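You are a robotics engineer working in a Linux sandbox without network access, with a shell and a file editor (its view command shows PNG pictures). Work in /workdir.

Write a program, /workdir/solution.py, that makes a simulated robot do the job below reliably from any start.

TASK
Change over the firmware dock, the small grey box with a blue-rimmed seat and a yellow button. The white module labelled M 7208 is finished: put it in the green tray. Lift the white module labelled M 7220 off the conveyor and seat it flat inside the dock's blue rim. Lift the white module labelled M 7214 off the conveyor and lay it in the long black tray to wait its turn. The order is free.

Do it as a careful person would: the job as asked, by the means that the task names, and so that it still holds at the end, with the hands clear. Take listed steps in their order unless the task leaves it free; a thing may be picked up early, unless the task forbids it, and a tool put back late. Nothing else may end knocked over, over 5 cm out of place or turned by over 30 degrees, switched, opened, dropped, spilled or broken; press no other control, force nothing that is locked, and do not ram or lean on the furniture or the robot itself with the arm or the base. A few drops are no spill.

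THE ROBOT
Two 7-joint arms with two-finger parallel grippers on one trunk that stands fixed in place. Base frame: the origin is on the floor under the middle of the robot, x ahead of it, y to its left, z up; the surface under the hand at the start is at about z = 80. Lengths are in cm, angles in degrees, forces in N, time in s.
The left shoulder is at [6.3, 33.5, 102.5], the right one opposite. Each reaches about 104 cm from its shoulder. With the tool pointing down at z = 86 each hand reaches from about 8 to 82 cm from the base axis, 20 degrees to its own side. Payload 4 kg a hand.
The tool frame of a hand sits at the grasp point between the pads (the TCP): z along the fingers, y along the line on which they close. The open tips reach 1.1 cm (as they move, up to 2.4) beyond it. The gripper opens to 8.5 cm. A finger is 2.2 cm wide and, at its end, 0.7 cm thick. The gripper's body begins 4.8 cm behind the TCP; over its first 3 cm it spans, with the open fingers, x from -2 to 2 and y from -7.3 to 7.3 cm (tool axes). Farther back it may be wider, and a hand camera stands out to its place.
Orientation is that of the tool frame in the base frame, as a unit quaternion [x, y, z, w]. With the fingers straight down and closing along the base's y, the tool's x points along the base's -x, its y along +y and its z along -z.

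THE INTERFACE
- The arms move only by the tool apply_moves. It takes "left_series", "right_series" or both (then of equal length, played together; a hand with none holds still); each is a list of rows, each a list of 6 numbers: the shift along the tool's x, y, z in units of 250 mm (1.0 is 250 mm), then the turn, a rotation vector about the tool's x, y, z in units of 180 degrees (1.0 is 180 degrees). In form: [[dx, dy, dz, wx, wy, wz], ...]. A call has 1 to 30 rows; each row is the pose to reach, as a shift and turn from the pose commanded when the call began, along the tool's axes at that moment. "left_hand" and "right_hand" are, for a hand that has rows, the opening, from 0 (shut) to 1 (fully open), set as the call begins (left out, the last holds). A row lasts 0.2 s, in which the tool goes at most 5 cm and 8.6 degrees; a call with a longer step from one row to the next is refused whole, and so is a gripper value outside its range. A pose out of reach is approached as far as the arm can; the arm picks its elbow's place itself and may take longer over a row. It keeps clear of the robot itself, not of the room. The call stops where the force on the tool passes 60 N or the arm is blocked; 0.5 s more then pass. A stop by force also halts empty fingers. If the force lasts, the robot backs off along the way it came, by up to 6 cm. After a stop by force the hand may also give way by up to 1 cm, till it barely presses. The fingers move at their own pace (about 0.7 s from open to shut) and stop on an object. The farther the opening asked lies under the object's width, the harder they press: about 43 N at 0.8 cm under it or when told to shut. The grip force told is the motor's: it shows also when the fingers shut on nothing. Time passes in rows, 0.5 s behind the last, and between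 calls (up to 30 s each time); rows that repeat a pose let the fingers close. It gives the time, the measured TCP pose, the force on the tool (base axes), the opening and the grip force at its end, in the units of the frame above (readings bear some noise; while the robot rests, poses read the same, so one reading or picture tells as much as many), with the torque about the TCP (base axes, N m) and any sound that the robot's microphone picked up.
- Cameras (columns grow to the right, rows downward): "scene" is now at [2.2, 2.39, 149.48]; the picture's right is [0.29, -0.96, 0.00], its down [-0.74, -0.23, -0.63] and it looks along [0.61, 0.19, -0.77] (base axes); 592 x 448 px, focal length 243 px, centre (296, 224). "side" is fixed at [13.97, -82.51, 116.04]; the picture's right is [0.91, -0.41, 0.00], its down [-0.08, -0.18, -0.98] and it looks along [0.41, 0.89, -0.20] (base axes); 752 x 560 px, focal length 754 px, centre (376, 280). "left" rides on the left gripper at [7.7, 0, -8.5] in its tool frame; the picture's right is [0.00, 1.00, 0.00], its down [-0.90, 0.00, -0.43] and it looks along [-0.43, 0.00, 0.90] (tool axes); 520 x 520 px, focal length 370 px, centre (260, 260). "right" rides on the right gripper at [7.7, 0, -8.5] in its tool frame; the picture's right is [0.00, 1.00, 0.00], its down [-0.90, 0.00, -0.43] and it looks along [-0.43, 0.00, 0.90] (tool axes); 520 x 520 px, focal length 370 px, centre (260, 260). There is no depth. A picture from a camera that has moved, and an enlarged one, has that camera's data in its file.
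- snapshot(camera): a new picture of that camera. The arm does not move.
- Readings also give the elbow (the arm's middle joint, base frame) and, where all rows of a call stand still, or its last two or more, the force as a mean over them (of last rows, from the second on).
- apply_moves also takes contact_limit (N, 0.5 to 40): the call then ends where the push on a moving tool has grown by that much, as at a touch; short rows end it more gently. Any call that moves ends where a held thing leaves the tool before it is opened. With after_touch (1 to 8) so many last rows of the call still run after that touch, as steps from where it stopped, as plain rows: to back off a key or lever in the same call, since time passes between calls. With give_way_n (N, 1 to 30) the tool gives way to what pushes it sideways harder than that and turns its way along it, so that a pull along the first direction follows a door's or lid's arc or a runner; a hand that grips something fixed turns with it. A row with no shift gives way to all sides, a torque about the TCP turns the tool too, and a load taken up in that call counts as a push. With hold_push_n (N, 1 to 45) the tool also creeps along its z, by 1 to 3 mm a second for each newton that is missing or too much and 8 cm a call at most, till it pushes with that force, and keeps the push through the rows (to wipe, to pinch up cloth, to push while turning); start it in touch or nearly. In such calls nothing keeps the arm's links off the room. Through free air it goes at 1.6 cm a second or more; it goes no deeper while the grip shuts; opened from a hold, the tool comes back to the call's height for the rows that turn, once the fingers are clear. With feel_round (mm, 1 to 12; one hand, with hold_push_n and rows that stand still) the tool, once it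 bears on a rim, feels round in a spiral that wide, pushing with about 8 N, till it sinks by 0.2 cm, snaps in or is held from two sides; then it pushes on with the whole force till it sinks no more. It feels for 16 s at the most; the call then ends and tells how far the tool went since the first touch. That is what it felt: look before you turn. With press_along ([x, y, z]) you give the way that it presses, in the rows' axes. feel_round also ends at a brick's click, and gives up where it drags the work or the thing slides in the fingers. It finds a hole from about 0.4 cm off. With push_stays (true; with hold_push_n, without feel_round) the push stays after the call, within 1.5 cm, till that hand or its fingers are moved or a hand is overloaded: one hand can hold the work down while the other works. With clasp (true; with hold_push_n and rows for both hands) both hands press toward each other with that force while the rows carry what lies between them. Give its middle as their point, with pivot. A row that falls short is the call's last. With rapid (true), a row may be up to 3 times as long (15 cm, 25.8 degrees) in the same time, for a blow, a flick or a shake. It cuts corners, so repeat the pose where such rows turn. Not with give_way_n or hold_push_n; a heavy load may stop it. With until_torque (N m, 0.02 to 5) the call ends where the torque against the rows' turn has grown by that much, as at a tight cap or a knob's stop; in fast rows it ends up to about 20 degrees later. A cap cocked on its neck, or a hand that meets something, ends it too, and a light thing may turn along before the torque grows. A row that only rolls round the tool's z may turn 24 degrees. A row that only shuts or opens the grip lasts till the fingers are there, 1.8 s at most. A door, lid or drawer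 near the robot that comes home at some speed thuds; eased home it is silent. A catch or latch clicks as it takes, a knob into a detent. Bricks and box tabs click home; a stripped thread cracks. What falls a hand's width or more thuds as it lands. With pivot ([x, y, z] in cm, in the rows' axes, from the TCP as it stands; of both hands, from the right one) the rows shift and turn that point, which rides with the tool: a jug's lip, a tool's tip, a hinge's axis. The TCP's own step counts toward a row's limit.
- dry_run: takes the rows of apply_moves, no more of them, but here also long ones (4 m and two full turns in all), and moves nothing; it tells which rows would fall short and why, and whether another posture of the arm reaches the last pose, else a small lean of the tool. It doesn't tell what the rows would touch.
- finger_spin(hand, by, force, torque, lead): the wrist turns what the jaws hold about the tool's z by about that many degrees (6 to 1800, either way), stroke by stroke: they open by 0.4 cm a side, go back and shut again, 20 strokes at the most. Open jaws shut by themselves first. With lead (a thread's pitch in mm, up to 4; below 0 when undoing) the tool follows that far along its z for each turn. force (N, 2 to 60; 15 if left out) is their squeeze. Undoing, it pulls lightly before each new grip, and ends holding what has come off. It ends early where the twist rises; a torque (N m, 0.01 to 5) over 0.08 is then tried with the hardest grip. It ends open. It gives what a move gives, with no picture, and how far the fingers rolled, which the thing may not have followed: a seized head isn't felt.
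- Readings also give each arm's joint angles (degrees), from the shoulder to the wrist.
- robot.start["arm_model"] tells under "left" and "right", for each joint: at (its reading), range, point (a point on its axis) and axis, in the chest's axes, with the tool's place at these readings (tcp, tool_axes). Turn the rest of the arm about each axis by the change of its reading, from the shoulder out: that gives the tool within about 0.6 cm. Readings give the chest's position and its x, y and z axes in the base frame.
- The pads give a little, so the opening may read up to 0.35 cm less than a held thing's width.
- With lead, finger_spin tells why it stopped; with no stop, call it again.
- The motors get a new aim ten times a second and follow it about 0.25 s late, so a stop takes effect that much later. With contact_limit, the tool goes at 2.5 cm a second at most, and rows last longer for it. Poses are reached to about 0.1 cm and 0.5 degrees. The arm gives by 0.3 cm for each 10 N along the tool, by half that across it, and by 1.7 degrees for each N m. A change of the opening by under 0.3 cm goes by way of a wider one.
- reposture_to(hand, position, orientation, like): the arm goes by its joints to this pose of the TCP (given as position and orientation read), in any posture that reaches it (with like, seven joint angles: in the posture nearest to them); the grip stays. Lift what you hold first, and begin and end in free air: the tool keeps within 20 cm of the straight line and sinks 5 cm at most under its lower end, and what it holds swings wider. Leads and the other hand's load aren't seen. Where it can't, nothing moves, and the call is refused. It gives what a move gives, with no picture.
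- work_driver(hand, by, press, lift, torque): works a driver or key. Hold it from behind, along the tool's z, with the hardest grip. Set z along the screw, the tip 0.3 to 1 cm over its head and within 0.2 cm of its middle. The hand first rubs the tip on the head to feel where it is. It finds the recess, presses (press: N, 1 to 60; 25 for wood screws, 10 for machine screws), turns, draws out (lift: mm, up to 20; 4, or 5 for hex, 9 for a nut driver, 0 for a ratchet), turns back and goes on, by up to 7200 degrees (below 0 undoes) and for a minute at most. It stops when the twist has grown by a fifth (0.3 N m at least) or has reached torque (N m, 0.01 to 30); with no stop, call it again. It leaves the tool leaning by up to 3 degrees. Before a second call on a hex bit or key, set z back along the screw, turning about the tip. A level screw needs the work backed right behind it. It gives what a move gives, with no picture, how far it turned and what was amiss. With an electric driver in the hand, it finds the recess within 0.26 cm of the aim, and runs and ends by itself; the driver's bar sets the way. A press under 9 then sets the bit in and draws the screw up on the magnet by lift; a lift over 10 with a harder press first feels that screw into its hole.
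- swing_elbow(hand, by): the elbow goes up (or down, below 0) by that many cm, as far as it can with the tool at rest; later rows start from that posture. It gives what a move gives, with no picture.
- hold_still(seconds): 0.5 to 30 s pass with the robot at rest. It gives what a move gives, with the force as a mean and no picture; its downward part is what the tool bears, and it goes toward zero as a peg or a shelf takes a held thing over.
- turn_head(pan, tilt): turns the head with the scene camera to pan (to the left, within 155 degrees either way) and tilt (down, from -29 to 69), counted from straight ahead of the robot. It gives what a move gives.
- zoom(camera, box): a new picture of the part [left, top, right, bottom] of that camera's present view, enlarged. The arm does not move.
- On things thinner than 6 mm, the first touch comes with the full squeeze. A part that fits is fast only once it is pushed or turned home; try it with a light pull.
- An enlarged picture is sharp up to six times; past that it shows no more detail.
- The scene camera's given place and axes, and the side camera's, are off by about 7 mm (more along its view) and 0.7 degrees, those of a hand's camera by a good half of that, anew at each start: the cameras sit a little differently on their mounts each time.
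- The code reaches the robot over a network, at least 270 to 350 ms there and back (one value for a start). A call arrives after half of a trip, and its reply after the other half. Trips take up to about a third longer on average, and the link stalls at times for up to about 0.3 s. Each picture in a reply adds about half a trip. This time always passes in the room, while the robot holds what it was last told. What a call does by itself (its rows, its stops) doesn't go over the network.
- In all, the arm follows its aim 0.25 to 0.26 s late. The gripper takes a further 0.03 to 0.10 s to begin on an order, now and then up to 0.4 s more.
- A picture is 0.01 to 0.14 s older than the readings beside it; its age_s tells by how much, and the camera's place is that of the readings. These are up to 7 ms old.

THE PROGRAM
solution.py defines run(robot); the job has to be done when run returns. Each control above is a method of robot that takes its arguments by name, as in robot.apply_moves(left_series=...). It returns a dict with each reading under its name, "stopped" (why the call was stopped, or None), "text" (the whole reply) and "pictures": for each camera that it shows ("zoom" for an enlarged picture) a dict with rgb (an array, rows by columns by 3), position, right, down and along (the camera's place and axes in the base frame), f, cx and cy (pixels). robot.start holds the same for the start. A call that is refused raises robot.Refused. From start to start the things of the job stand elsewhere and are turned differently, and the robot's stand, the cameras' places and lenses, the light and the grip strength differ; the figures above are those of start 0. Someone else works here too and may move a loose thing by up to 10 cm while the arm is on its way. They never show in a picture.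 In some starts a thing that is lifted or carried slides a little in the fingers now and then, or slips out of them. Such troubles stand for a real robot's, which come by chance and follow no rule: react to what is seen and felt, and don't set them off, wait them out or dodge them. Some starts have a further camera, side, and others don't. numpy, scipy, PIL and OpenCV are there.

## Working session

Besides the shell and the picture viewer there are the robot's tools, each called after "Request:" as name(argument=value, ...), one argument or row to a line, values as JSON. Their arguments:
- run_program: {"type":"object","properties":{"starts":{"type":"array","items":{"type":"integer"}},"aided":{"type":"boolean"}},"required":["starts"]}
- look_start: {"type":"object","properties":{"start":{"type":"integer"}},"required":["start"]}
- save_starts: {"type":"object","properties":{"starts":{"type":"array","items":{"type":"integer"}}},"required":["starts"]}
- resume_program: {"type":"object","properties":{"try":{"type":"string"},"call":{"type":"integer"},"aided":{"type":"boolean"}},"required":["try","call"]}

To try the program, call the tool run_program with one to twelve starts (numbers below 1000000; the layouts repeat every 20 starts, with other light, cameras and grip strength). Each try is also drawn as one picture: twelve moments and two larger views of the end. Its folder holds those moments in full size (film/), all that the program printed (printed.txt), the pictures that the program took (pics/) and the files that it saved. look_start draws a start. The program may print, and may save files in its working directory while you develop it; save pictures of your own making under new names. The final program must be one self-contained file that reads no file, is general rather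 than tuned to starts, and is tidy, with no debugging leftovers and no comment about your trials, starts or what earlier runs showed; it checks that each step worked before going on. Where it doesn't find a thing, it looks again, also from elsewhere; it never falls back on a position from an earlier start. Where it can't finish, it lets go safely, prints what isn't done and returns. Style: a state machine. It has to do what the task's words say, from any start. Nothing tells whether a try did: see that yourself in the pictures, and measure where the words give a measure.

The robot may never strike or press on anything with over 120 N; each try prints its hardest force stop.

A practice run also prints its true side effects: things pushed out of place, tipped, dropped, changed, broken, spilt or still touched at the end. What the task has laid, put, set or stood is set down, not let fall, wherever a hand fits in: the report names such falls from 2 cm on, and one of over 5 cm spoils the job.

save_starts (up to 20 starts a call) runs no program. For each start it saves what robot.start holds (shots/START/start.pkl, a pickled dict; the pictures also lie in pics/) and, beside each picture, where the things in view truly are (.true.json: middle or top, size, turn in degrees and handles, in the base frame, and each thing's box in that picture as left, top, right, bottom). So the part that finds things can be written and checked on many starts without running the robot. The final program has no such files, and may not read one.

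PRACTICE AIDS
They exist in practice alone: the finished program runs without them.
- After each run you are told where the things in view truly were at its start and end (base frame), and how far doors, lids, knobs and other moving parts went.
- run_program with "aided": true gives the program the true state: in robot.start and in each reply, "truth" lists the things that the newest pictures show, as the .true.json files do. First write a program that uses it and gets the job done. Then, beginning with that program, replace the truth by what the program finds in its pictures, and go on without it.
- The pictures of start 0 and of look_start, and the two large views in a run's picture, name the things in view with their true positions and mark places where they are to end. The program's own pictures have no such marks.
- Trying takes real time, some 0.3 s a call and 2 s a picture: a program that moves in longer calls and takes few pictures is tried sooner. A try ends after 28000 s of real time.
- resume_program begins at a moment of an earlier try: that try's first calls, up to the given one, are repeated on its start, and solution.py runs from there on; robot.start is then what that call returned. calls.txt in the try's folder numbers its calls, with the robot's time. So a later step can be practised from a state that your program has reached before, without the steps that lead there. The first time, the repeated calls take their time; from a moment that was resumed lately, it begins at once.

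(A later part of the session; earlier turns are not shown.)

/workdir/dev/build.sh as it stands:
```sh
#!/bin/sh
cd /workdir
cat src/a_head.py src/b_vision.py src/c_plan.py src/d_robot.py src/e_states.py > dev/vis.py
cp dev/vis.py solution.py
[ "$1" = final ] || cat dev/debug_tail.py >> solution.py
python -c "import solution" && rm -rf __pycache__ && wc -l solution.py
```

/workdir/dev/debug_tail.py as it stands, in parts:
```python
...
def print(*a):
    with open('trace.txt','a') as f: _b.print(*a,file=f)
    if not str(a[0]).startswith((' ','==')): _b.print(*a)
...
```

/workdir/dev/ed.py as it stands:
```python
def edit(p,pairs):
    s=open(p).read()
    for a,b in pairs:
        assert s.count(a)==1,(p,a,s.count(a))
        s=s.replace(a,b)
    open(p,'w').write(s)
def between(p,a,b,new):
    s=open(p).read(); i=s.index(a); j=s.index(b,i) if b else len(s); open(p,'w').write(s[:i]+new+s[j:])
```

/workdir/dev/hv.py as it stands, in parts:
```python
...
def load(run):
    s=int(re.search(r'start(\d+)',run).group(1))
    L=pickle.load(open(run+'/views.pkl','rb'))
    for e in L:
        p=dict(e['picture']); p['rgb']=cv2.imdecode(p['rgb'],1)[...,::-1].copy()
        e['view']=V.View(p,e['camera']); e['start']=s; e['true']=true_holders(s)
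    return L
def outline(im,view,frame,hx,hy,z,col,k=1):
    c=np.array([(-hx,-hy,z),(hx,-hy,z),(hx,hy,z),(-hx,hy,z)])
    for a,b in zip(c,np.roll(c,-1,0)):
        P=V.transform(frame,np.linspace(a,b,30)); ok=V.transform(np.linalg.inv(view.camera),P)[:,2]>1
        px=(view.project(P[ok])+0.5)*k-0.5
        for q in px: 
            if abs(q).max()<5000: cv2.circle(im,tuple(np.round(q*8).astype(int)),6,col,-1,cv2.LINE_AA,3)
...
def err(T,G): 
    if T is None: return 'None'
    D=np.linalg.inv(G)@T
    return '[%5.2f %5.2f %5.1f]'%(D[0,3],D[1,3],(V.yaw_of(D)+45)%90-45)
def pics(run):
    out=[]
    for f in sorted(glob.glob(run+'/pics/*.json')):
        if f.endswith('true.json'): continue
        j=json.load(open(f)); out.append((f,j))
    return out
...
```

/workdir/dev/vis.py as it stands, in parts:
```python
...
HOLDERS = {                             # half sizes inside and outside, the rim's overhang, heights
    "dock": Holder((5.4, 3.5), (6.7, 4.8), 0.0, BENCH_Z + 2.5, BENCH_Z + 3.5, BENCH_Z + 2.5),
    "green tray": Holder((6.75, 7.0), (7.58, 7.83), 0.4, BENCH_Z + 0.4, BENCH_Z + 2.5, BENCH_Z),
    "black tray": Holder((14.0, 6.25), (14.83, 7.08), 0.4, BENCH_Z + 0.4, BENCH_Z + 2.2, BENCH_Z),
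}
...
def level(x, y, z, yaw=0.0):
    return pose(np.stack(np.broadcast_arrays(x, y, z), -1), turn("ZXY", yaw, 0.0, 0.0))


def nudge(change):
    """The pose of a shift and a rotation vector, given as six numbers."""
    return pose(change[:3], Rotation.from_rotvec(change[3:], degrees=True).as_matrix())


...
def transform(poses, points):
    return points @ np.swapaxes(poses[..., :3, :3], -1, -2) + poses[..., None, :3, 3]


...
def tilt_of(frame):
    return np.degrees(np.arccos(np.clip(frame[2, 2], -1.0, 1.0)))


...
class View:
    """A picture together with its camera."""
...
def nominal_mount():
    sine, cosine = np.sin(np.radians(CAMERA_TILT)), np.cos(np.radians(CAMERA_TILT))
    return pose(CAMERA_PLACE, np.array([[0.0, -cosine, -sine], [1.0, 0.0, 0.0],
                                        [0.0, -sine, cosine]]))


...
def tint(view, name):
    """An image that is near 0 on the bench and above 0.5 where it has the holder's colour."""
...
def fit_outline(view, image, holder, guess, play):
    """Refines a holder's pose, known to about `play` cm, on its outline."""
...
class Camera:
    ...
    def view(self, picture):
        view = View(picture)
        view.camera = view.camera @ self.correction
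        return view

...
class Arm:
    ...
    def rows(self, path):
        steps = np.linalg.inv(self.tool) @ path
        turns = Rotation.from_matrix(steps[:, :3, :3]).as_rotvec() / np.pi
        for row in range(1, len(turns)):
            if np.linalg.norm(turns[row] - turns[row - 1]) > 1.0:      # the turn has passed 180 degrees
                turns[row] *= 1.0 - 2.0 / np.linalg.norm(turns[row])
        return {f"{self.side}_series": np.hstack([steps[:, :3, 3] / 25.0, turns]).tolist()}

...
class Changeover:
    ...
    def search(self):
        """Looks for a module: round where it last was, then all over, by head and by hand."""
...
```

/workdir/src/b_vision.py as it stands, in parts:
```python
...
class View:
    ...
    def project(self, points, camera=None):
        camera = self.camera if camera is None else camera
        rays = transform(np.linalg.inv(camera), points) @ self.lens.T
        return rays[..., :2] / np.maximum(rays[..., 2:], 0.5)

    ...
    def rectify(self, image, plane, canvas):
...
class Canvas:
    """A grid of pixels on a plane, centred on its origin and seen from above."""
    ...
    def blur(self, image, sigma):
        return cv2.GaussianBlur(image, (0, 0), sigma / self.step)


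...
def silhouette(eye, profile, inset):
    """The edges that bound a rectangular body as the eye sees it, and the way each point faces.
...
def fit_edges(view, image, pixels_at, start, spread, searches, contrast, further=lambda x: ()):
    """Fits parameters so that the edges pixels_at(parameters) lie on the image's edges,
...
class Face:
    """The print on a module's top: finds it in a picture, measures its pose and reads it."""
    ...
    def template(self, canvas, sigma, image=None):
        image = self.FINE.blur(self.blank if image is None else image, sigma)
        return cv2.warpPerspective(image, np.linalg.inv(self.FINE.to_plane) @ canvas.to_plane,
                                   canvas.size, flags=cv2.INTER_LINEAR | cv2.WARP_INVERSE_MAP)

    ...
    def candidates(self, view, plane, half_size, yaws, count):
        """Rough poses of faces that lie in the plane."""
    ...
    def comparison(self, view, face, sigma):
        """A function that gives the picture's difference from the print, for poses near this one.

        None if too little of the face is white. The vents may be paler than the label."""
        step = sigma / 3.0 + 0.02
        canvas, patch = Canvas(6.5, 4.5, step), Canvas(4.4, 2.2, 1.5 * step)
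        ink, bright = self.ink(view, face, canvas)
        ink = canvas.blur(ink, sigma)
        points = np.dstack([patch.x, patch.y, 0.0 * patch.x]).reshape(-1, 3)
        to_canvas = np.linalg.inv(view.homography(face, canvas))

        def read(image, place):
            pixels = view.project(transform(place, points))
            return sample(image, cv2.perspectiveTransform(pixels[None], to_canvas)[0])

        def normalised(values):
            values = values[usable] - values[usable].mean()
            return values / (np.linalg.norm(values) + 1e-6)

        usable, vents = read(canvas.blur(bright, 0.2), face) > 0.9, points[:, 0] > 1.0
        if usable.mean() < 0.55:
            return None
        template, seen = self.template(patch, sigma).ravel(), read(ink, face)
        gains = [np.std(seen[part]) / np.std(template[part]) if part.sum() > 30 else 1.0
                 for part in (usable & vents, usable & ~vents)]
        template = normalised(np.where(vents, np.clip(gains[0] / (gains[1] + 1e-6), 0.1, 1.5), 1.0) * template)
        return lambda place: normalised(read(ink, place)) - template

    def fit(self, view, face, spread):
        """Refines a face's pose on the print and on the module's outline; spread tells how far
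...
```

```bash
cd /workdir; grep -n "sight_modules" runs/007_start61/trace.txt | head -14 | cut -c1-200; ls runs/007_start67/pics | grep png | head -30 | tr '\n' ' '; cat > dev/sheet.py <<'EOF'
import sys,cv2,numpy as np
# sheet.py cols size run:name ...
cols,size=int(sys.argv[1]),int(sys.argv[2]); ims=[]
for a in sys.argv[3:]:
    r,n=a.split(':'); im=cv2.imread(f'/workdir/runs/{r}/pics/{n}.png'); k=size/max(im.shape[:2])
    im=cv2.resize(im,None,fx=k,fy=k,interpolation=cv2.INTER_AREA); c=np.zeros((size,size,3),np.uint8); c[:im.shape[0],:im.shape[1]]=im
    cv2.putText(c,a[4:],(4,16),0,0.5,(0,0,255),1); ims.append(c)
while len(ims)%cols: ims.append(ims[0]*0)
cv2.imwrite('/workdir/view/a.png',np.vstack([np.hstack(ims[k:k+cols]) for k in range(0,len(ims),cols)]))
EOF
```

```text
16:   sight_modules {'7208': '(54.31 -24.39 84.00 yaw -90.7 tilt 0.0)'} 2.2s
23:   sight_modules {'7214': '(90.27 22.21 91.50 yaw -156.9 tilt 0.0)', '7220': '(70.37 4.20 91.50 yaw 98.2 tilt 0.0)'} 4.7s
41:   sight_modules {'7208': '(54.96 -25.42 84.00 yaw -90.4 tilt 0.0)'} 3.0s
87:   sight_modules {'7208': '(39.24 11.39 81.90 yaw 164.4 tilt 0.0)'} 1.3s
100:   sight_modules {'7220': '(71.03 3.07 91.50 yaw 97.8 tilt 0.0)'} 1.0s
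160:   sight_modules {'7208': '(52.29 -35.55 82.58 yaw -86.3 tilt 8.8)', '7220': '(55.05 -25.42 84.00 yaw -90.2 tilt 0.0)'} 2.5s
173:   sight_modules {'7214': '(91.00 20.89 91.50 yaw -156.9 tilt 0.0)'} 1.2s
234:   sight_modules {'7214': '(28.31 -15.58 81.90 yaw 12.1 tilt 0.0)'} 1.2s
246:   sight_modules {'7220': '(55.05 -25.42 84.00 yaw -90.2 tilt 0.0)'} 2.0s
256:   sight_modules {'7220': '(55.16 -25.23 84.00 yaw -90.5 tilt 0.0)'} 2.1s
266:   sight_modules {'7220': '(55.11 -25.24 84.00 yaw -90.6 tilt 0.0)'} 7.7s
277:   sight_modules {'7220': '(55.11 -25.24 84.00 yaw -90.6 tilt 0.0)'} 5.4s
283:   sight_modules {'7220': '(55.11 -25.24 84.00 yaw -90.6 tilt 0.0)'} 5.3s
294:   sight_modules {} 10.2s
000_left.png 000_right.png 000_scene.png 000_side.png 006_scene.png 007_zoom.png 009_zoom.png 015_right.png 020_right.png 027_right.png 030_right.png 036_right.png 039_right.png 044_right.png 048_right.png 057_left.png 063_left.png 067_left.png 070_left.png 075_left.png 078_left.png 081_left.png 085_left.png 087_left.png 089_left.png 093_left.png 095_left.png 097_left.png 101_left.png 103_left.png 
```

```bash
cd /workdir; sed -n 150,161p runs/007_start61/trace.txt | cut -c1-200; grep -n "snapshot\|zoom" runs/007_start61/calls.txt | sed -n 14,22p; python dev/sheet.py 3 440 007_start67:070_left 007_start67:075_left 007_start67:078_left 007_start67:081_left 007_start67:085_left 007_start67:087_left
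```

```text
   find_again (55.00 -25.53 83.96 yaw -90.5 tilt 3.5) expected (54.97 -25.41 83.91 yaw -90.3 tilt 0.1) 0.5s
== release 7220 dock
   [68] apply_moves t=166.6 right n=1 [ 54.98 -23.68  87.12] [-90.4   0.4  62.8] w=7.7 F=[0.1, 0.3, 0.3] j=[  52   66   34   68   22   86 -126] e=119 
   [69] apply_moves t=169.1 right n=8 [ 55.01 -18.21  93.8 ] [-90.3   0.3  62.8] w=7.73 F=[-0.4, 0.2, 0.5] j=[  54   64   35   57   22   98 -122] e=120 
== verify 7220 dock
   [70] snapshot t=169.1 right 
      face fit (55.06 -25.37 85.65 yaw -90.2 tilt 0.7) match 0.94 
      face fit (52.13 -35.38 84.11 yaw -86.3 tilt 8.8) match 0.83 
      face fit (50.73 -32.27 83.28 yaw 98.4 tilt 11.5) match 0.63 
      face fit (55.05 -25.42 85.56 yaw -90.2 tilt 0.0) match 0.94 flat
   sight_modules {'7208': '(52.29 -35.55 82.58 yaw -86.3 tilt 8.8)', '7220': '(55.05 -25.42 84.00 yaw -90.2 tilt 0.0)'} 2.5s
M 7220 lies in the dock.
49:49 130.8 s snapshot
55:55 146.7 s snapshot
58:58 151.3 s snapshot
60:60 154.8 s snapshot
63:63 157.6 s snapshot
67:67 164.7 s snapshot
70:70 169.5 s snapshot
76:76 190.6 s snapshot
81:81 201.1 s snapshot
```

View /workdir/view/a.png

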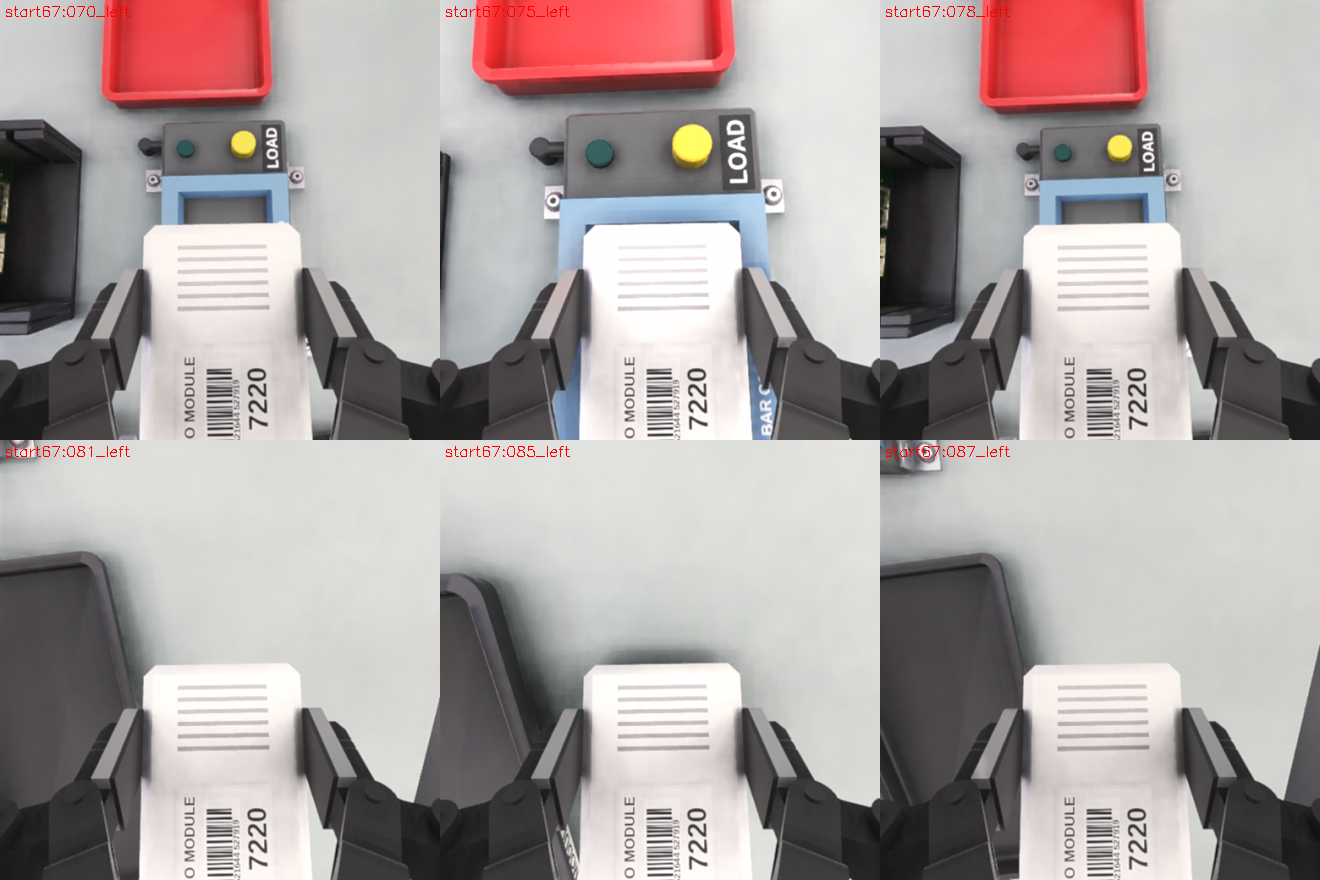

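```bash
cd /workdir; echo ---68; grep -B12 -A22 -m1 "not to be seen" runs/007_start68/trace.txt | grep -v "dry_run\|^== choose" | cut -c1-190; echo ---76; grep -B9 -A30 -m1 "not to be seen" runs/007_start76/trace.txt | grep -v "dry_run\|hold_still" | cut -c1-190
```

```text
---68
   [83] apply_moves t=238.6 right n=1 [ 74.21  -4.02 102.58] [48.4 -0.  35. ] w=8.47 F=[-0.3, -0.1, -0.1] j=[ 12  42  -7  60 -18  50  40] e=134 
   [84] apply_moves t=239.8 right n=1 [ 74.22  -3.97 102.56] [48.4 -0.  35. ] w=7.71 F=[-0.5, 0.1, 0.4] j=[ 12  42  -7  60 -17  50  40] e=134 
   [85] apply_moves t=241.4 right n=4 [76.46 -1.3  96.99] [48.9 -0.  34.9] w=7.71 F=[-0.1, 0.3, -0.3] j=[ 14  48  -7  57 -17  46  40] e=130 
   [86] apply_moves t=243.6 right n=7 [76.73 -1.42 93.8 ] [48.9 -0.1 35. ] w=7.71 F=[0.1, -1.3, 0.2] j=[ 14  50  -8  59 -18  42  42] e=130 
   [87] snapshot t=243.6 right 
      face fit (77.19 -0.55 93.02 yaw -131.1 tilt 0.6) match 0.96 
   find_again (77.18 -0.54 91.47 yaw -131.1 tilt 0.6) expected (77.21 -0.54 91.50 yaw -131.3 tilt 0.0) 0.4s
   [88] apply_moves t=246.0 right n=1 [76.66 -1.38 93.88] [48.9 -0.1 35. ] w=6.19 F=[-0.3, -0.3, 2.2] j=[ 14  50  -8  59 -18  42  42] e=130 
   [89] apply_moves t=248.5 right n=8 [ 74.35  -3.87 102.87] [48.8 -0.1 35.1] w=6.09 F=[0.2, 0.1, 0.9] j=[ 13  42  -6  59 -18  50  41] e=134 
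== carry 7220 dock
   [90] snapshot t=248.5 right 
   find_again None expected (75.01 -3.12 100.78 yaw -131.2 tilt 0.1) 0.2s
Setback: the module is not to be seen in the fingers
== recover 7220 dock
   [91] hold_still t=250.5 
   [92] apply_moves t=251.9 right n=1 [ 74.36  -3.9  102.83] [48.8 -0.1 35.1] w=8.47 F=[0.3, 0.3, -0.5] j=[ 13  42  -6  59 -18  50  41] e=134 
== search 7220 dock
   [94] apply_moves t=254.4 right n=6 [ 66.24 -13.15 114.1 ] [48.7 -0.1 35.2] w=8.47 F=[0.9, 1.1, -0.3] j=[  2  25  -8  68 -21  61  45] e=141 
   [95] snapshot t=254.4 right 
      face fit (74.60 -4.94 94.49 yaw -113.2 tilt 18.2) match 0.96 
      face fit (75.74 -0.43 91.77 yaw 67.3 tilt 7.0) match 0.69 
      face fit (74.59 -4.95 94.52 yaw -113.2 tilt 18.3) match 0.96 
      face fit (75.66 -0.54 92.12 yaw 67.1 tilt 6.4) match 0.69 
   sight_modules {'7220': '(74.12 -5.00 93.02 yaw -113.2 tilt 18.2)'} 8.2s
   make_plan 7220->dock right cost 9.0 at [74.84 -3.74 94.87] [64. 15. 35.] w 7.7 skew -3 8.1s
== approach 7220 dock
   [97] apply_moves t=273.9 right n=5 [ 74.32  -7.18 103.7 ] [64.4 15.5 35.1] w=8.47 F=[-0.1, 0.3, -0.7] j=[  3  59 -13  25 -25  87  49] e=124 
   [98] snapshot t=273.9 right 
      face fit (74.58 -4.95 94.52 yaw -112.9 tilt 18.7) match 0.97 
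   sight_modules {'7220': '(74.09 -5.03 93.05 yaw -112.9 tilt 18.7)'} 1.0s
   make_plan 7220->dock right cost 8.6 at [74.82 -3.75 94.89] [64. 16. 35.] w 7.7 skew -3 7.8s
== grasp 7220 dock
---76
   find_again (29.82 -6.59 91.51 yaw 60.1 tilt 1.3) expected (29.99 -6.36 91.52 yaw 60.0 tilt 0.5) 0.3s
   plan_placement dock module (55.11 -30.44 84.00 yaw -89.8 tilt 0.0) tool [-90.   1.   0.] 0.0s
== set_down 7220 dock
   [90] apply_moves t=224.8 right n=13 [ 43.05 -19.09  94.47] [-17.7   0.4   0.4] w=6.22 F=[0.8, 0.0, -0.8] j=[ -4  21 -32 104  13  58 -51] e=142 
   [91] apply_moves t=228.1 right n=12 [ 54.97 -30.58  95.95] [-89.7   1.5  -0.1] w=6.22 F=[0.6, 0.0, -0.9] j=[ -5  28 -11  86   6  65 -97] e=139 
   [92] snapshot t=228.1 right 
      face fit (58.46 -32.01 95.71 yaw -124.1 tilt 53.1) match 0.73 
   find_again None expected (55.05 -30.29 94.15 yaw -89.6 tilt 0.2) 1.3s
Setback: the module is not to be seen in the fingers
== recover 7220 dock
   [94] apply_moves t=233.1 right n=4 [ 54.85 -30.79 107.95] [-90.1   1.5  -0. ] w=6.22 F=[0.4, 0.2, -1.8] j=[ -4  24 -10  70   4  84 -96] e=141 
== carry 7220 dock
   [95] snapshot t=233.1 right 
      face fit (52.48 -33.05 108.25 yaw -68.5 tilt 22.6) match 0.73 
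   find_again None expected (54.93 -30.50 106.15 yaw -90.0 tilt 0.1) 1.9s
Setback: the module is not to be seen in the fingers
== recover 7220 dock
   [97] apply_moves t=238.2 right n=1 [ 54.86 -30.7  107.98] [-90.2   1.6  -0. ] w=6.22 F=[-0.6, 0.3, -1.2] j=[ -4  24 -10  70   4  85 -96] e=141 
== carry 7220 dock
   [98] snapshot t=238.2 right 
      face fit (52.40 -32.72 107.89 yaw -67.8 tilt 22.2) match 0.73 
      face fit (52.45 -32.88 107.96 yaw -66.0 tilt 59.9) match 0.76 
   find_again (52.84 -31.60 107.19 yaw -66.0 tilt 59.9) expected (54.95 -30.41 106.18 yaw -90.1 tilt 0.2) 1.1s
Setback: no way was found to set the module down
== recover 7220 bench
== carry 7220 bench
   [100] snapshot t=241.7 right 
      face fit (52.51 -33.07 108.25 yaw -63.7 tilt 71.6) match 0.79 
   find_again (53.11 -31.72 107.76 yaw -63.7 tilt 71.6) expected (52.84 -31.62 107.18 yaw -66.0 tilt 59.9) 0.8s
Setback: no way was found to set the module down
== recover 7220 bench
== carry 7220 bench
   [102] snapshot t=245.2 right 
      face fit (52.44 -32.79 107.81 yaw -64.1 tilt 59.9) match 0.78 
   find_again (52.90 -31.53 107.04 yaw -64.1 tilt 59.9) expected (53.11 -31.72 107.76 yaw -63.7 tilt 71.6) 1.0s
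```

```bash
cd /workdir; echo ---69; grep -B8 -A8 -m1 "fell short" runs/007_start69/trace.txt | cut -c1-330; echo ---73; grep -n "sight_holder black" runs/007_start73/trace.txt | head -5 | sed 's/np.float64//g'| cut -c1-200; awk '/== carry 7214/{f=1} f' runs/007_start73/trace.txt | head -36 | grep -v "dry_run\|face fit" | cut -c1-190
```

```text
---69
      face fit (80.90 16.19 93.15 yaw -124.2 tilt 0.9) match 0.95 
      face fit (80.91 16.22 93.07 yaw -124.3 tilt 0.0) match 0.94 flat
   sight_modules {'7214': '(80.91 16.22 91.50 yaw -124.3 tilt 0.0)'} 1.0s
   make_plan 7214->black tray right cost 3.5 at [80.08 14.99 92.91] [56.  0. 52.] w 7.7 skew 0 0.8s
== grasp 7214 dock
   [80] apply_moves t=202.7 right n=1 [ 77.46  11.27 100.56] [54.2  0.2 51.9] w=7.7 F=[0.3, -0.1, 1.2] j=[   1   80 -103   56  -87  -55  175] e=110 
   [81] swing_elbow t=203.9 right n=0 [ 77.43  11.31 100.51] [54.1  0.2 51.9] w=7.7 F=[0.4, 0.4, 0.4] j=[   0   80 -101   56  -89  -54  175] e=111 right hand out of reach, approached as far as the arm can: row 1
   [82] apply_moves t=205.0 right n=4 [ 77.57  11.44 100.3 ] [54.1  0.2 51.9] w=7.7 F=[0.0, 0.1, 0.4] j=[   0   80 -101   56  -89  -53  175] e=111 right hand out of reach, approached as far as the arm can: row 1 (row 1: joint 7 at its end (1 is at the shoulder); short by 1.2 cm and 0.0 degrees)
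Setback: the right hand fell short of its way
== recover 7214 dock
   [83] hold_still t=206.4 
   [84] apply_moves t=208.2 right n=3 [ 77.56  11.41 101.2 ] [54.1  0.2 51.9] w=7.7 F=[-0.3, 1.0, 0.3] j=[   1   79 -102   55  -89  -54  176] e=111 right hand out of reach, approached as far as the arm can: row 1 (row 1: joint 7 at its end (1 is at the shoulder); short by 0.8 cm and 0.0 degrees)
Setback: the right hand fell short of its way
== recover 7214 dock
   [85] hold_still t=209.6 
   [86] apply_moves t=211.6 right n=3 [ 77.53  11.32 101.97] [53.8 -0.1 52.1] w=7.7 F=[-0.2, 0.7, -0.5] j=[   1   78 -102   55  -89  -54  175] e=112 right hand out of reach, approached as far as the arm can: row 2 (row 2: joint 7 at its end (1 is at the shoulder); short by 3.1 cm and 0.0 degrees)
Setback: the right hand fell short of its way
---73
10:   sight_holder black tray ((11.5), (40.0), (0.0)) (54.98 0.12 0.00 yaw -26.2 tilt 0.0) 1.9s
177:   sight_holder black tray None (54.98 0.12 0.00 yaw -26.2 tilt 0.0) 1.2s
183:   sight_holder black tray None (54.98 0.12 0.00 yaw -26.2 tilt 0.0) 1.1s
== carry 7214 black tray
   [74] snapshot t=176.2 right 
   find_again (77.91 -1.60 100.36 yaw 176.4 tilt 0.6) expected (77.91 -1.55 100.12 yaw 176.6 tilt 0.1) 0.3s
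   plan_placement black tray module (52.14 1.52 81.90 yaw 153.8 tilt 0.0) tool [-26.  -0.  35.] 0.0s
   [76] apply_moves t=180.6 right n=11 [50.8   2.41 95.25] [-26.2  -0.6  35.5] w=6.18 F=[0.3, -0.1, -0.6] j=[  47   38  -16   83   50   68 -109] e=136 
   [77] snapshot t=180.6 right 
   find_again (51.71 1.91 93.92 yaw 153.7 tilt 0.2) expected (51.68 1.90 93.95 yaw 153.7 tilt 0.3) 0.4s
   sight_holder black tray None (54.98 0.12 0.00 yaw -26.2 tilt 0.0) 1.2s
   [79] apply_moves t=185.2 right n=6 [ 44.24   5.76 107.69] [-26.   -0.5  35.4] w=6.18 F=[1.0, 0.6, -1.6] j=[  54   31  -19   71   45   87 -102] e=139 
   [80] snapshot t=185.2 right 
   find_again (45.07 5.26 106.32 yaw 153.7 tilt 0.2) expected (45.15 5.27 106.35 yaw 153.8 tilt 0.1) 0.3s
   sight_holder black tray None (54.98 0.12 0.00 yaw -26.2 tilt 0.0) 1.1s
The black tray is out of sight; the module waits on the bench.
   plan_placement bench module (42.07 -5.56 81.50 yaw -60.0 tilt 0.0) tool [120.  -0.  36.] 0.1s
== set_down 7214 bench
   [82] apply_moves t=191.2 right n=13 [44.27 -2.19 99.12] [49.9 -0.4 36. ] w=6.18 F=[0.6, 0.3, -0.7] j=[-16  19 -62 118  34  19 -17] e=142 
   [83] apply_moves t=194.5 right n=12 [44.31 -9.54 91.83] [120.5  -0.2  35.5] w=6.18 F=[0.3, 0.5, -1.4] j=[-30  70 -90  94  39  70  63] e=117 
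   [84] swing_elbow t=197.7 right n=0 [44.27 -9.55 91.82] [120.5  -0.3  35.6] w=6.18 F=[0.1, 0.0, -1.4] j=[ -9  38 -29  95 -19  62 115] e=136 
   [85] snapshot t=197.7 right 
   find_again (43.87 -8.76 90.53 yaw -59.7 tilt 0.4) expected (43.85 -8.67 90.45 yaw -59.8 tilt 0.1) 0.3s
   plan_placement bench module (42.07 -5.56 81.50 yaw -60.0 tilt 0.0) tool [120.  -0.  36.] 0.1s
   [86] apply_moves t=200.5 right n=5 [42.48 -6.38 86.16] [120.1  -0.   35.6] w=6.18 F=[-0.3, 0.8, -1.0] j=[ -6  43 -30 100 -20  50 115] e=133 
   [87] apply_moves t=202.2 right n=6 [42.4  -6.42 84.98] [120.2   0.1  35.6] w=6.18 F=[-0.3, 0.1, 0.3] j=[ -6  44 -30 100 -19  49 116] e=133 stopped in row 5 (right hand): the force on the 
   [88] snapshot t=202.2 right 
   find_again (41.98 -5.67 83.69 yaw -60.1 tilt 0.4) expected (42.00 -5.63 83.69 yaw -60.0 tilt 0.4) 0.3s
   [89] apply_moves t=205.4 right n=8 [44.24 -9.45 93.88] [120.    0.   36.2] w=6.18 F=[-1.1, 0.5, -1.3] j=[-10  37 -31  93 -19  64 113] e=136 
== carry 7214 bench
   [90] snapshot t=205.4 right 
```

```bash
cd /workdir; grep -A9 "== approach 7214" runs/007_start69/trace.txt | head -9 | cut -c1-200; grep -B5 "== approach 7214" runs/007_start69/trace.txt | head -1 | cut -c1-200;  grep "apply_moves" runs/007_start69/trace.txt | grep "\[7[12]\]" | cut -c1-200
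cat > /tmp/v.py <<'EOF'
import sys; sys.path.insert(0,'dev')
from hv import *
L=[e for e in load('runs/007_start73') if e['name']=='black tray']
ims=[]
for e in L[1:3]:
    v=e['view']; clear=np.unpackbits(e['clear'])[:v.grey.size].reshape(v.grey.shape); v.clear=clear.astype(np.float32)
    im=v.picture['rgb'].copy(); im[clear==0]=im[clear==0]*0.6+np.array([90,0,0])
    outline(im,v,e['true']['black tray'],14.83,7.08,82.2,(0,255,0))
    ims.append(im); t=V.tint(v,'black tray'); ims.append(np.dstack([np.clip(t*255,0,255).astype(np.uint8)]*3))
    s=V.fit_outline(v,t,V.HOLDERS['black tray'],e['holders']['black tray'],1.3); print(err(s.pose,e['true']['black tray']),s[1:])
import glob
def pic(run,call):
    f=[f for f,j in pics(run)]
    return f
for r,n in(('007_start76',None),):
    L=sorted(glob.glob(f'runs/{r}/pics/*right.png')); print([l[-13:-10] for l in L])
cv2.imwrite('view/a.png',cv2.resize(np.hstack(ims),None,fx=0.7,fy=0.7)[...,::-1])
EOF
python /tmp/v.py
```

```text
== approach 7214 dock
   [75] dry_run t=185.8 every row is in reach
   [76] apply_moves t=193.9 right n=14 [65.65 -4.68 98.9 ] [-21.    0.5  48. ] w=7.7 F=[0.1, 0.2, -0.4] j=[  33   39  -19   83 -110  -60   74] e=135 
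   [77] apply_moves t=197.9 right n=13 [ 77.5   11.33 100.45] [53.6  0.2 51.8] w=7.7 F=[-0.1, 1.1, -1.0] j=[  0  75 -90  56 -99 -47 175] e=114 
   [78] swing_elbow t=199.1 right n=0 [ 77.49  11.34 100.5 ] [53.6  0.1 51.9] w=7.7 F=[0.3, -0.2, 0.1] j=[  0  75 -90  56 -99 -47 175] e=114 right hand out of reach, approached as far as the arm can: 
   [79] snapshot t=199.1 right 
      face fit (80.90 16.19 93.15 yaw -124.2 tilt 0.9) match 0.95 
      face fit (80.91 16.22 93.07 yaw -124.3 tilt 0.0) match 0.94 flat
   sight_modules {'7214': '(80.91 16.22 91.50 yaw -124.3 tilt 0.0)'} 1.0s
      face fit (54.98 -25.45 85.56 yaw -90.5 tilt 0.0) match 0.96 flat
   [72] apply_moves t=183.3 right n=1 [ 55.   -24.16  86.08] [-90.4   1.4  44. ] w=7.7 F=[0.3, 0.4, 0.3] j=[  28   52   -8   78 -138  -82   36] e=128 
[-0.29 -0.53  -3.3] (np.float64(0.0), np.float64(3.5), np.float64(2.5))
[-0.24  0.07   0.1] (np.float64(0.0), np.float64(3.5), np.float64(0.0))
['000', '014', '020', '027', '030', '036', '039', '045', '049', '107', '110', '114', '118', '122', '125', '127', '129', '132', '134', '136', '139', '141', '143', '145', '148', '150', '152', '154', '157', '159', '161']
```

View /workdir/view/a.png

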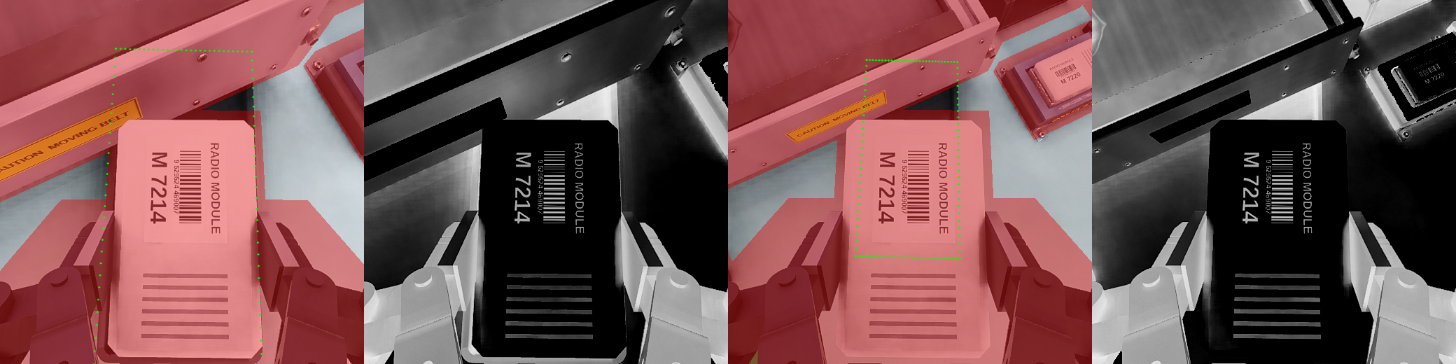

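```bash
cd /workdir; cat > dev/ds.py <<'EOF'
"""Pairs the stored pictures with the trace."""
import sys; sys.path.insert(0,'/workdir/dev')
from hv import *
NUM=r'\((-?[\d.]+) (-?[\d.]+) (-?[\d.]+) yaw (-?[\d.]+) tilt ([\d.]+)\)'
def entries(run):
    files=[f[:-4].split('/')[-1] for f in sorted(glob.glob(run+'/pics/*.png')) if '/000_' not in f]
    out=[]; state=None; cur=None; k=0; width={}
    for l in open(run+'/trace.txt'):
        if l.startswith('=='): state=l.split()[1:]; continue
        m=re.search(r' (left|right) n=.* w=([\d.]+)',l)
        if m: width[m[1]]=float(m[2])
        m=re.match(r'\s+\[(\d+)\] (\w+) t=\S+ ?(\w*)',l)
        if m:
            if m[2] in('snapshot','zoom'):
                if k>=len(files): break
                cur=dict(run=run,name=files[k],call=int(m[1]),camera=m[3],kind=m[2],state=state,lines=[],width=width.get(m[3])); out.append(cur); k+=1
                assert cur['name'].split('_')[1] in(m[3],'zoom'),(cur,)
            elif m[2]!='dry_run': cur=None
        elif cur is not None: cur['lines'].append(l.strip())
    return out
def view_of(e):
    j=json.load(open(f"{e['run']}/pics/{e['name']}.json")); j['rgb']=cv2.imread(f"{e['run']}/pics/{e['name']}.png")[...,::-1].copy()
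    v=V.View(j); e['tool']=v.camera@np.linalg.inv(V.nominal_mount())
    if e['camera'] in('left','right'):
        v.camera=v.camera@pickle.load(open(f"{e['run']}/mount_{int(e['camera']=='right')}.pkl",'rb'))[0]
    return v
if __name__=='__main__':
    import collections
    H=collections.defaultdict(list)
    for run in sorted(glob.glob('runs/007_*')):
        for e in entries(run):
            for l in e['lines']:
                m=re.match('face fit '+NUM+r' match ([\d.]+) *$',l)
                if not m: continue
                x,y,z,yaw,tilt,match=map(float,m.groups())
                held=e['width'] is not None and e['width']<6.8
                onfloor=min(abs(z-f) for f in(83.05,83.45,85.55,93.05))<(3 if e['camera']=='scene' else 1.2)
                H['held' if held else e['camera'][0]=='s' and 'head' or 'hand', tilt<7 and (held or onfloor)].append(match)
    for k,v in sorted(H.items()): print(k,len(v),np.histogram(v,[.6,.7,.75,.8,.84,.86,.88,.9,.92,.94,1])[0])
    print([ (e['name'],e['call']) for e in entries('runs/007_start76') if e['call'] in(87,92,95)],[ (e['name'],e['call']) for e in entries('runs/007_start68') if e['call'] in(90,95)],[ (e['name'],e['call']) for e in entries('runs/007_start61') if e['call'] in(70,123)])
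EOF
python dev/ds.py
```

```text
('hand', False) 118 [40 55 12  3  2  1  0  0  0  5]
('hand', True) 161 [  3   1   0   0   1   1   0   3   7 145]
('head', False) 192 [19 38 50 43  4 10 28  0  0  0]
('head', True) 162 [  4   3   0   1   0   1   6   0  20 127]
('held', False) 32 [ 0  3 16  1  1  2  0  1  0  8]
('held', True) 248 [  0   0   0   0   1  50   5   3   5 184]
[('118_right', 92), ('122_right', 95)] [('114_right', 90), ('119_right', 95)] [('090_right', 70), ('151_zoom', 123)]
```

```bash
cd /workdir; grep "face fit" runs/007_start61/trace.txt runs/007_start69/trace.txt | grep -v flat | grep -E "match 0\.(8[6-9])" | awk '{print $1,int(substr($4,2)),int($5),int($6),int($8/10)*10,int($10/10)*10,$12}' | sort | uniq -c | sort -rn | head -12;  python dev/sheet.py 4 350 007_start76:118_right 007_start68:114_right 007_start61:090_right 007_start61:151_zoom
```

```text
      7 runs/007_start61/trace.txt: 16 -53 92 0 0 0.89
      6 runs/007_start61/trace.txt: 16 -53 92 0 0 0.88
      5 runs/007_start61/trace.txt: 18 -61 82 0 30 0.89
      4 runs/007_start61/trace.txt: 18 -61 83 0 30 0.89
      4 runs/007_start61/trace.txt: 18 -61 82 0 30 0.88
      4 runs/007_start61/trace.txt: 18 -61 82 0 30 0.87
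      2 runs/007_start61/trace.txt: 16 -54 92 0 0 0.89
      2 runs/007_start61/trace.txt: 16 -54 92 0 0 0.88
      1 runs/007_start69/trace.txt: 26 9 82 -20 20 0.87
      1 runs/007_start69/trace.txt: 19 -7 85 -20 60 0.86
      1 runs/007_start69/trace.txt: 19 -7 83 -20 50 0.86
      1 runs/007_start69/trace.txt: 19 -7 82 -20 50 0.86
```

View /workdir/view/a.png

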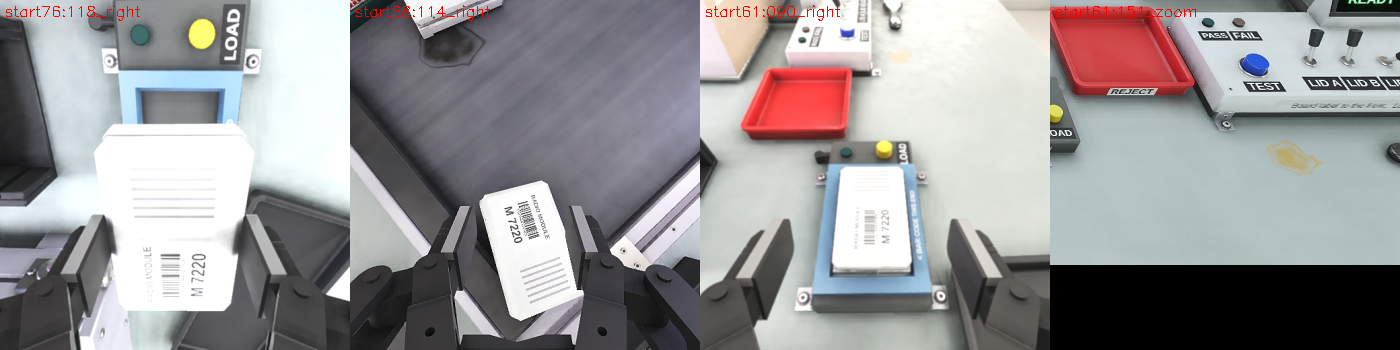

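```bash
cd /workdir; cat > /tmp/e6.py <<'EOF'
import sys; sys.path.insert(0,'/workdir/dev')
from ed import *
P='src/b_vision.py'
edit(P,[('''        gains = [np.std(seen[part]) / np.std(template[part]) if part.sum() > 30 else 1.0
''','''        gains = [np.std(seen[part]) / (np.std(template[part]) + 1e-6) if part.sum() > 30 else 1.0
''')])
EOF
python /tmp/e6.py; dev/build.sh; cat > dev/t_false.py <<'EOF'
import sys; sys.path.insert(0,'/workdir/dev')
from ds import *
F=V.Face(); rng=np.random.default_rng(0); part=int(sys.argv[1]); rows=[]; seen=set()
def stats(view,face):
    eye=(np.linalg.inv(face)@view.camera)[:3,3]
    edges,facing=V.silhouette(eye,F.BEVEL,0.7); keep=np.sum((eye-edges[0])*facing,axis=1)<0.5
    e2=edges[:,keep]
    _,ins,found=V.fit_edges(view,view.grey,lambda x:view.project(V.transform(face@V.nudge(x),e2)),np.zeros(6),np.full(6,1e-3),[max(0.15*view.lens[0,0]/np.linalg.norm(eye),3.0)],5.0)
    c=V.Canvas(2.2,1.9,0.04); lab=face@V.level(-1.8,0,0)
    ink,br=F.ink(view,lab,c); sh=V.Canvas(2.2,1.9,0.04); sh.to_plane[0,2]-=1.8
    t=F.template(sh,0.02)
    def hp(a): return c.blur(a,0.1)-c.blur(a,0.4)
    ok=c.blur(br,0.2)>0.9; a,b=hp(ink)[ok],hp(t)[ok]
    d=np.corrcoef(a,b)[0,1] if ok.sum()>100 else 0
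    canvas = V.Canvas(0.85, 0.52, 0.025); digits = V.level(-0.74, -1.165, 0.0)
    grey = canvas.blur(view.rectify(view.grey, face @ digits, canvas), 0.03)
    shifted = V.Canvas(0.58, 0.4, 0.025); shifted.to_plane[:2, 2] += digits[:2, 3]
    sc=sorted(max(cv2.matchTemplate(-grey, F.template(shifted, sigma, image), cv2.TM_CCOEFF_NORMED).max() for sigma in (0.04, 0.07)) for image in F.prints.values())
    return found.sum()/max(ins.sum(),1),found.sum(),d,sc[-1],sc[-1]-sc[-2]
for run in sorted(glob.glob('runs/007_*'))[part::2]:
    for e in entries(run):
        for l in e['lines']:
            m=re.match('face fit '+NUM+r' match ([\d.]+) *$',l)
            if not m: continue
            x,y,z,yaw,tilt,match=map(float,m.groups())
            key=(run,e['camera'],round(x/3),round(y/3),round(z/3),round(yaw/15))
            if match<0.74 or key in seen or (e['width'] or 9)<6.8: continue
            seen.add(key); v=view_of(e)
            for c in F.candidates(v,V.level(x,y,z),1.5,yaw+np.array([-8,0,8]),1):
                face,mt=F.fit(v,c,F.FREE)
                if mt>0.72: rows.append((run[-2:],e['name'],e['camera'][0],*face[:3,3],V.tilt_of(face),np.linalg.norm(face[:3,3]-v.camera[:3,3]),mt,*stats(v,face)))
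pickle.dump(rows,open(f'/tmp/false{part}.pkl','wb'))
EOF
python dev/t_false.py 0 & python dev/t_false.py 1; wait; cat > /tmp/s.py <<'EOF'
import pickle,numpy as np
R=pickle.load(open('/tmp/false0.pkl','rb'))+pickle.load(open('/tmp/false1.pkl','rb'))
A=np.array([r[3:] for r in R]); np.set_printoptions(precision=2,suppress=True,linewidth=200)
true=A[:,5]>0.905
print(len(A),true.sum()); print('cols match share n detail read margin')
print('true pct',np.percentile(A[true,5:],[0,2,10,50],axis=0))
for r in sorted([r for r in R if r[8]<=0.905],key=lambda r:-r[11])[:22]: print(r[:3],np.array(r[3:]))
print('weak true'); 
for r in sorted([r for r in R if r[8]>0.905],key=lambda r:r[11])[:4]+sorted([r for r in R if r[8]>0.905],key=lambda r:r[9])[:5]: print(r[:3],np.array(r[3:]))
EOF
python /tmp/s.py
```

```text
1648 solution.py
197 150
cols match share n detail read margin
true pct [[ 0.91  0.64  9.    0.43  0.32  0.16]
 [ 0.92  0.98 16.98  0.84  0.85  0.22]
 [ 0.94  1.   26.    0.88  0.89  0.25]
 [ 0.96  1.   42.    0.91  0.92  0.27]]
('76', '049_right', 'r') [35.55 34.62 83.6   1.79 21.21  0.9   1.   52.    0.84  0.91  0.32]
('75', '071_right', 'r') [80.28 18.02 91.62 32.07 15.2   0.74  0.23 12.    0.77  0.75  0.3 ]
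('75', '071_right', 'r') [80.28 18.01 91.62 32.4  15.21  0.74  0.23 12.    0.77  0.75  0.31]
('76', '107_right', 'r') [30.06 -6.41 83.09  1.57 19.58  0.86  1.   43.    0.75  0.92  0.3 ]
('61', '161_zoom', 's') [ 16.49 -54.6   91.52   6.1   81.34   0.88   0.     0.     0.64   0.24   0.05]
('69', '241_zoom', 's') [17.87 -6.75 89.77 65.29 62.67  0.77  0.23  6.    0.63  0.79  0.17]
('61', '180_zoom', 's') [ 18.66 -63.55  81.87   4.57  94.67   0.88   0.     0.     0.63   0.25   0.06]
('61', '198_zoom', 's') [ 18.63 -63.42  82.     4.35  94.49   0.88   0.     0.     0.62   0.25   0.06]
('61', '161_zoom', 's') [ 18.72 -63.79  81.61   4.43  95.04   0.88   0.     0.     0.62   0.26   0.06]
('61', '020_right', 'r') [ 51.95 -35.27  84.17  11.54  27.66   0.83   0.     0.     0.59   0.64   0.17]
('61', '177_zoom', 's') [ 19.75 -68.13  76.87  12.75 101.54   0.82   0.     0.     0.59   0.49   0.07]
('61', '283_zoom', 's') [ 19.3  -66.23  78.92  11.74  98.72   0.83   0.     0.     0.58   0.47   0.04]
('61', '176_zoom', 's') [ 19.5  -67.03  78.05  11.12  99.91   0.82   0.     0.     0.58   0.49   0.05]
('69', '270_zoom', 's') [18.94 -7.01 86.17 53.66 66.44  0.75  0.23  6.    0.56  0.68  0.17]
('69', '059_right', 'r') [86.44 -6.31 92.94 13.47 19.5   0.75  0.48 25.    0.54  0.42  0.08]
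('79', '086_right', 'r') [ 40.78 -17.6   84.03  18.36  20.48   0.75   0.46  12.     0.54   0.45   0.08]
('68', '105_right', 'r') [79.54  1.76 94.2  19.62 21.33  0.74  0.46 12.    0.54  0.46  0.05]
('61', '009_zoom', 's') [68.57  0.52 94.92  6.45 85.75  0.74  0.42 11.    0.53  0.48  0.12]
('68', '086_right', 'r') [80.08  2.75 94.51 22.13 20.16  0.74  0.34 12.    0.52  0.44  0.04]
('61', '347_zoom', 's') [ 15.44 -49.92  96.32  19.46  74.55   0.88   0.     0.     0.52   0.31   0.03]
('71', '052_right', 'r') [72.61  4.9  93.3  12.77 21.22  0.74  0.31 11.    0.52  0.47  0.1 ]
('69', '020_right', 'r') [ 52.31 -34.38  86.25  29.55  23.97   0.79   0.14   5.     0.52   0.6    0.14]
weak true
('67', '273_zoom', 's') [38.46 -3.9  83.05  2.16 76.09  0.97  1.   29.    0.43  0.32  0.16]
('78', '062_right', 'r') [79.31 -9.34 93.27  2.65 20.72  0.97  1.   30.    0.44  0.92  0.31]
('69', '189_zoom', 's') [ 36.1  -11.74  82.25   1.49  76.53   0.95   1.    17.     0.61   0.94   0.28]
('66', '048_right', 'r') [27.19 20.51 83.5   1.56 20.48  0.92  1.   52.    0.85  0.95  0.28]
('68', '086_right', 'r') [77.84 -0.07 93.06  1.86 21.62  0.97  0.64 16.    0.94  0.92  0.33]
('61', '027_right', 'r') [ 54.98 -25.5   85.48   0.52  11.98   0.96   0.95  41.     0.92   0.91   0.29]
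('66', '058_left', 'l') [82.93  6.17 92.96  1.38 23.14  0.95  0.97 28.    0.92  0.92  0.29]
('67', '027_right', 'r') [ 55.03 -25.54  85.55   0.47  11.07   0.95   0.98  51.     0.91   0.9    0.27]
('75', '032_left', 'l') [ 55.03 -25.49  85.46   1.05  11.56   0.95   0.98  51.     0.9    0.89   0.24]
```

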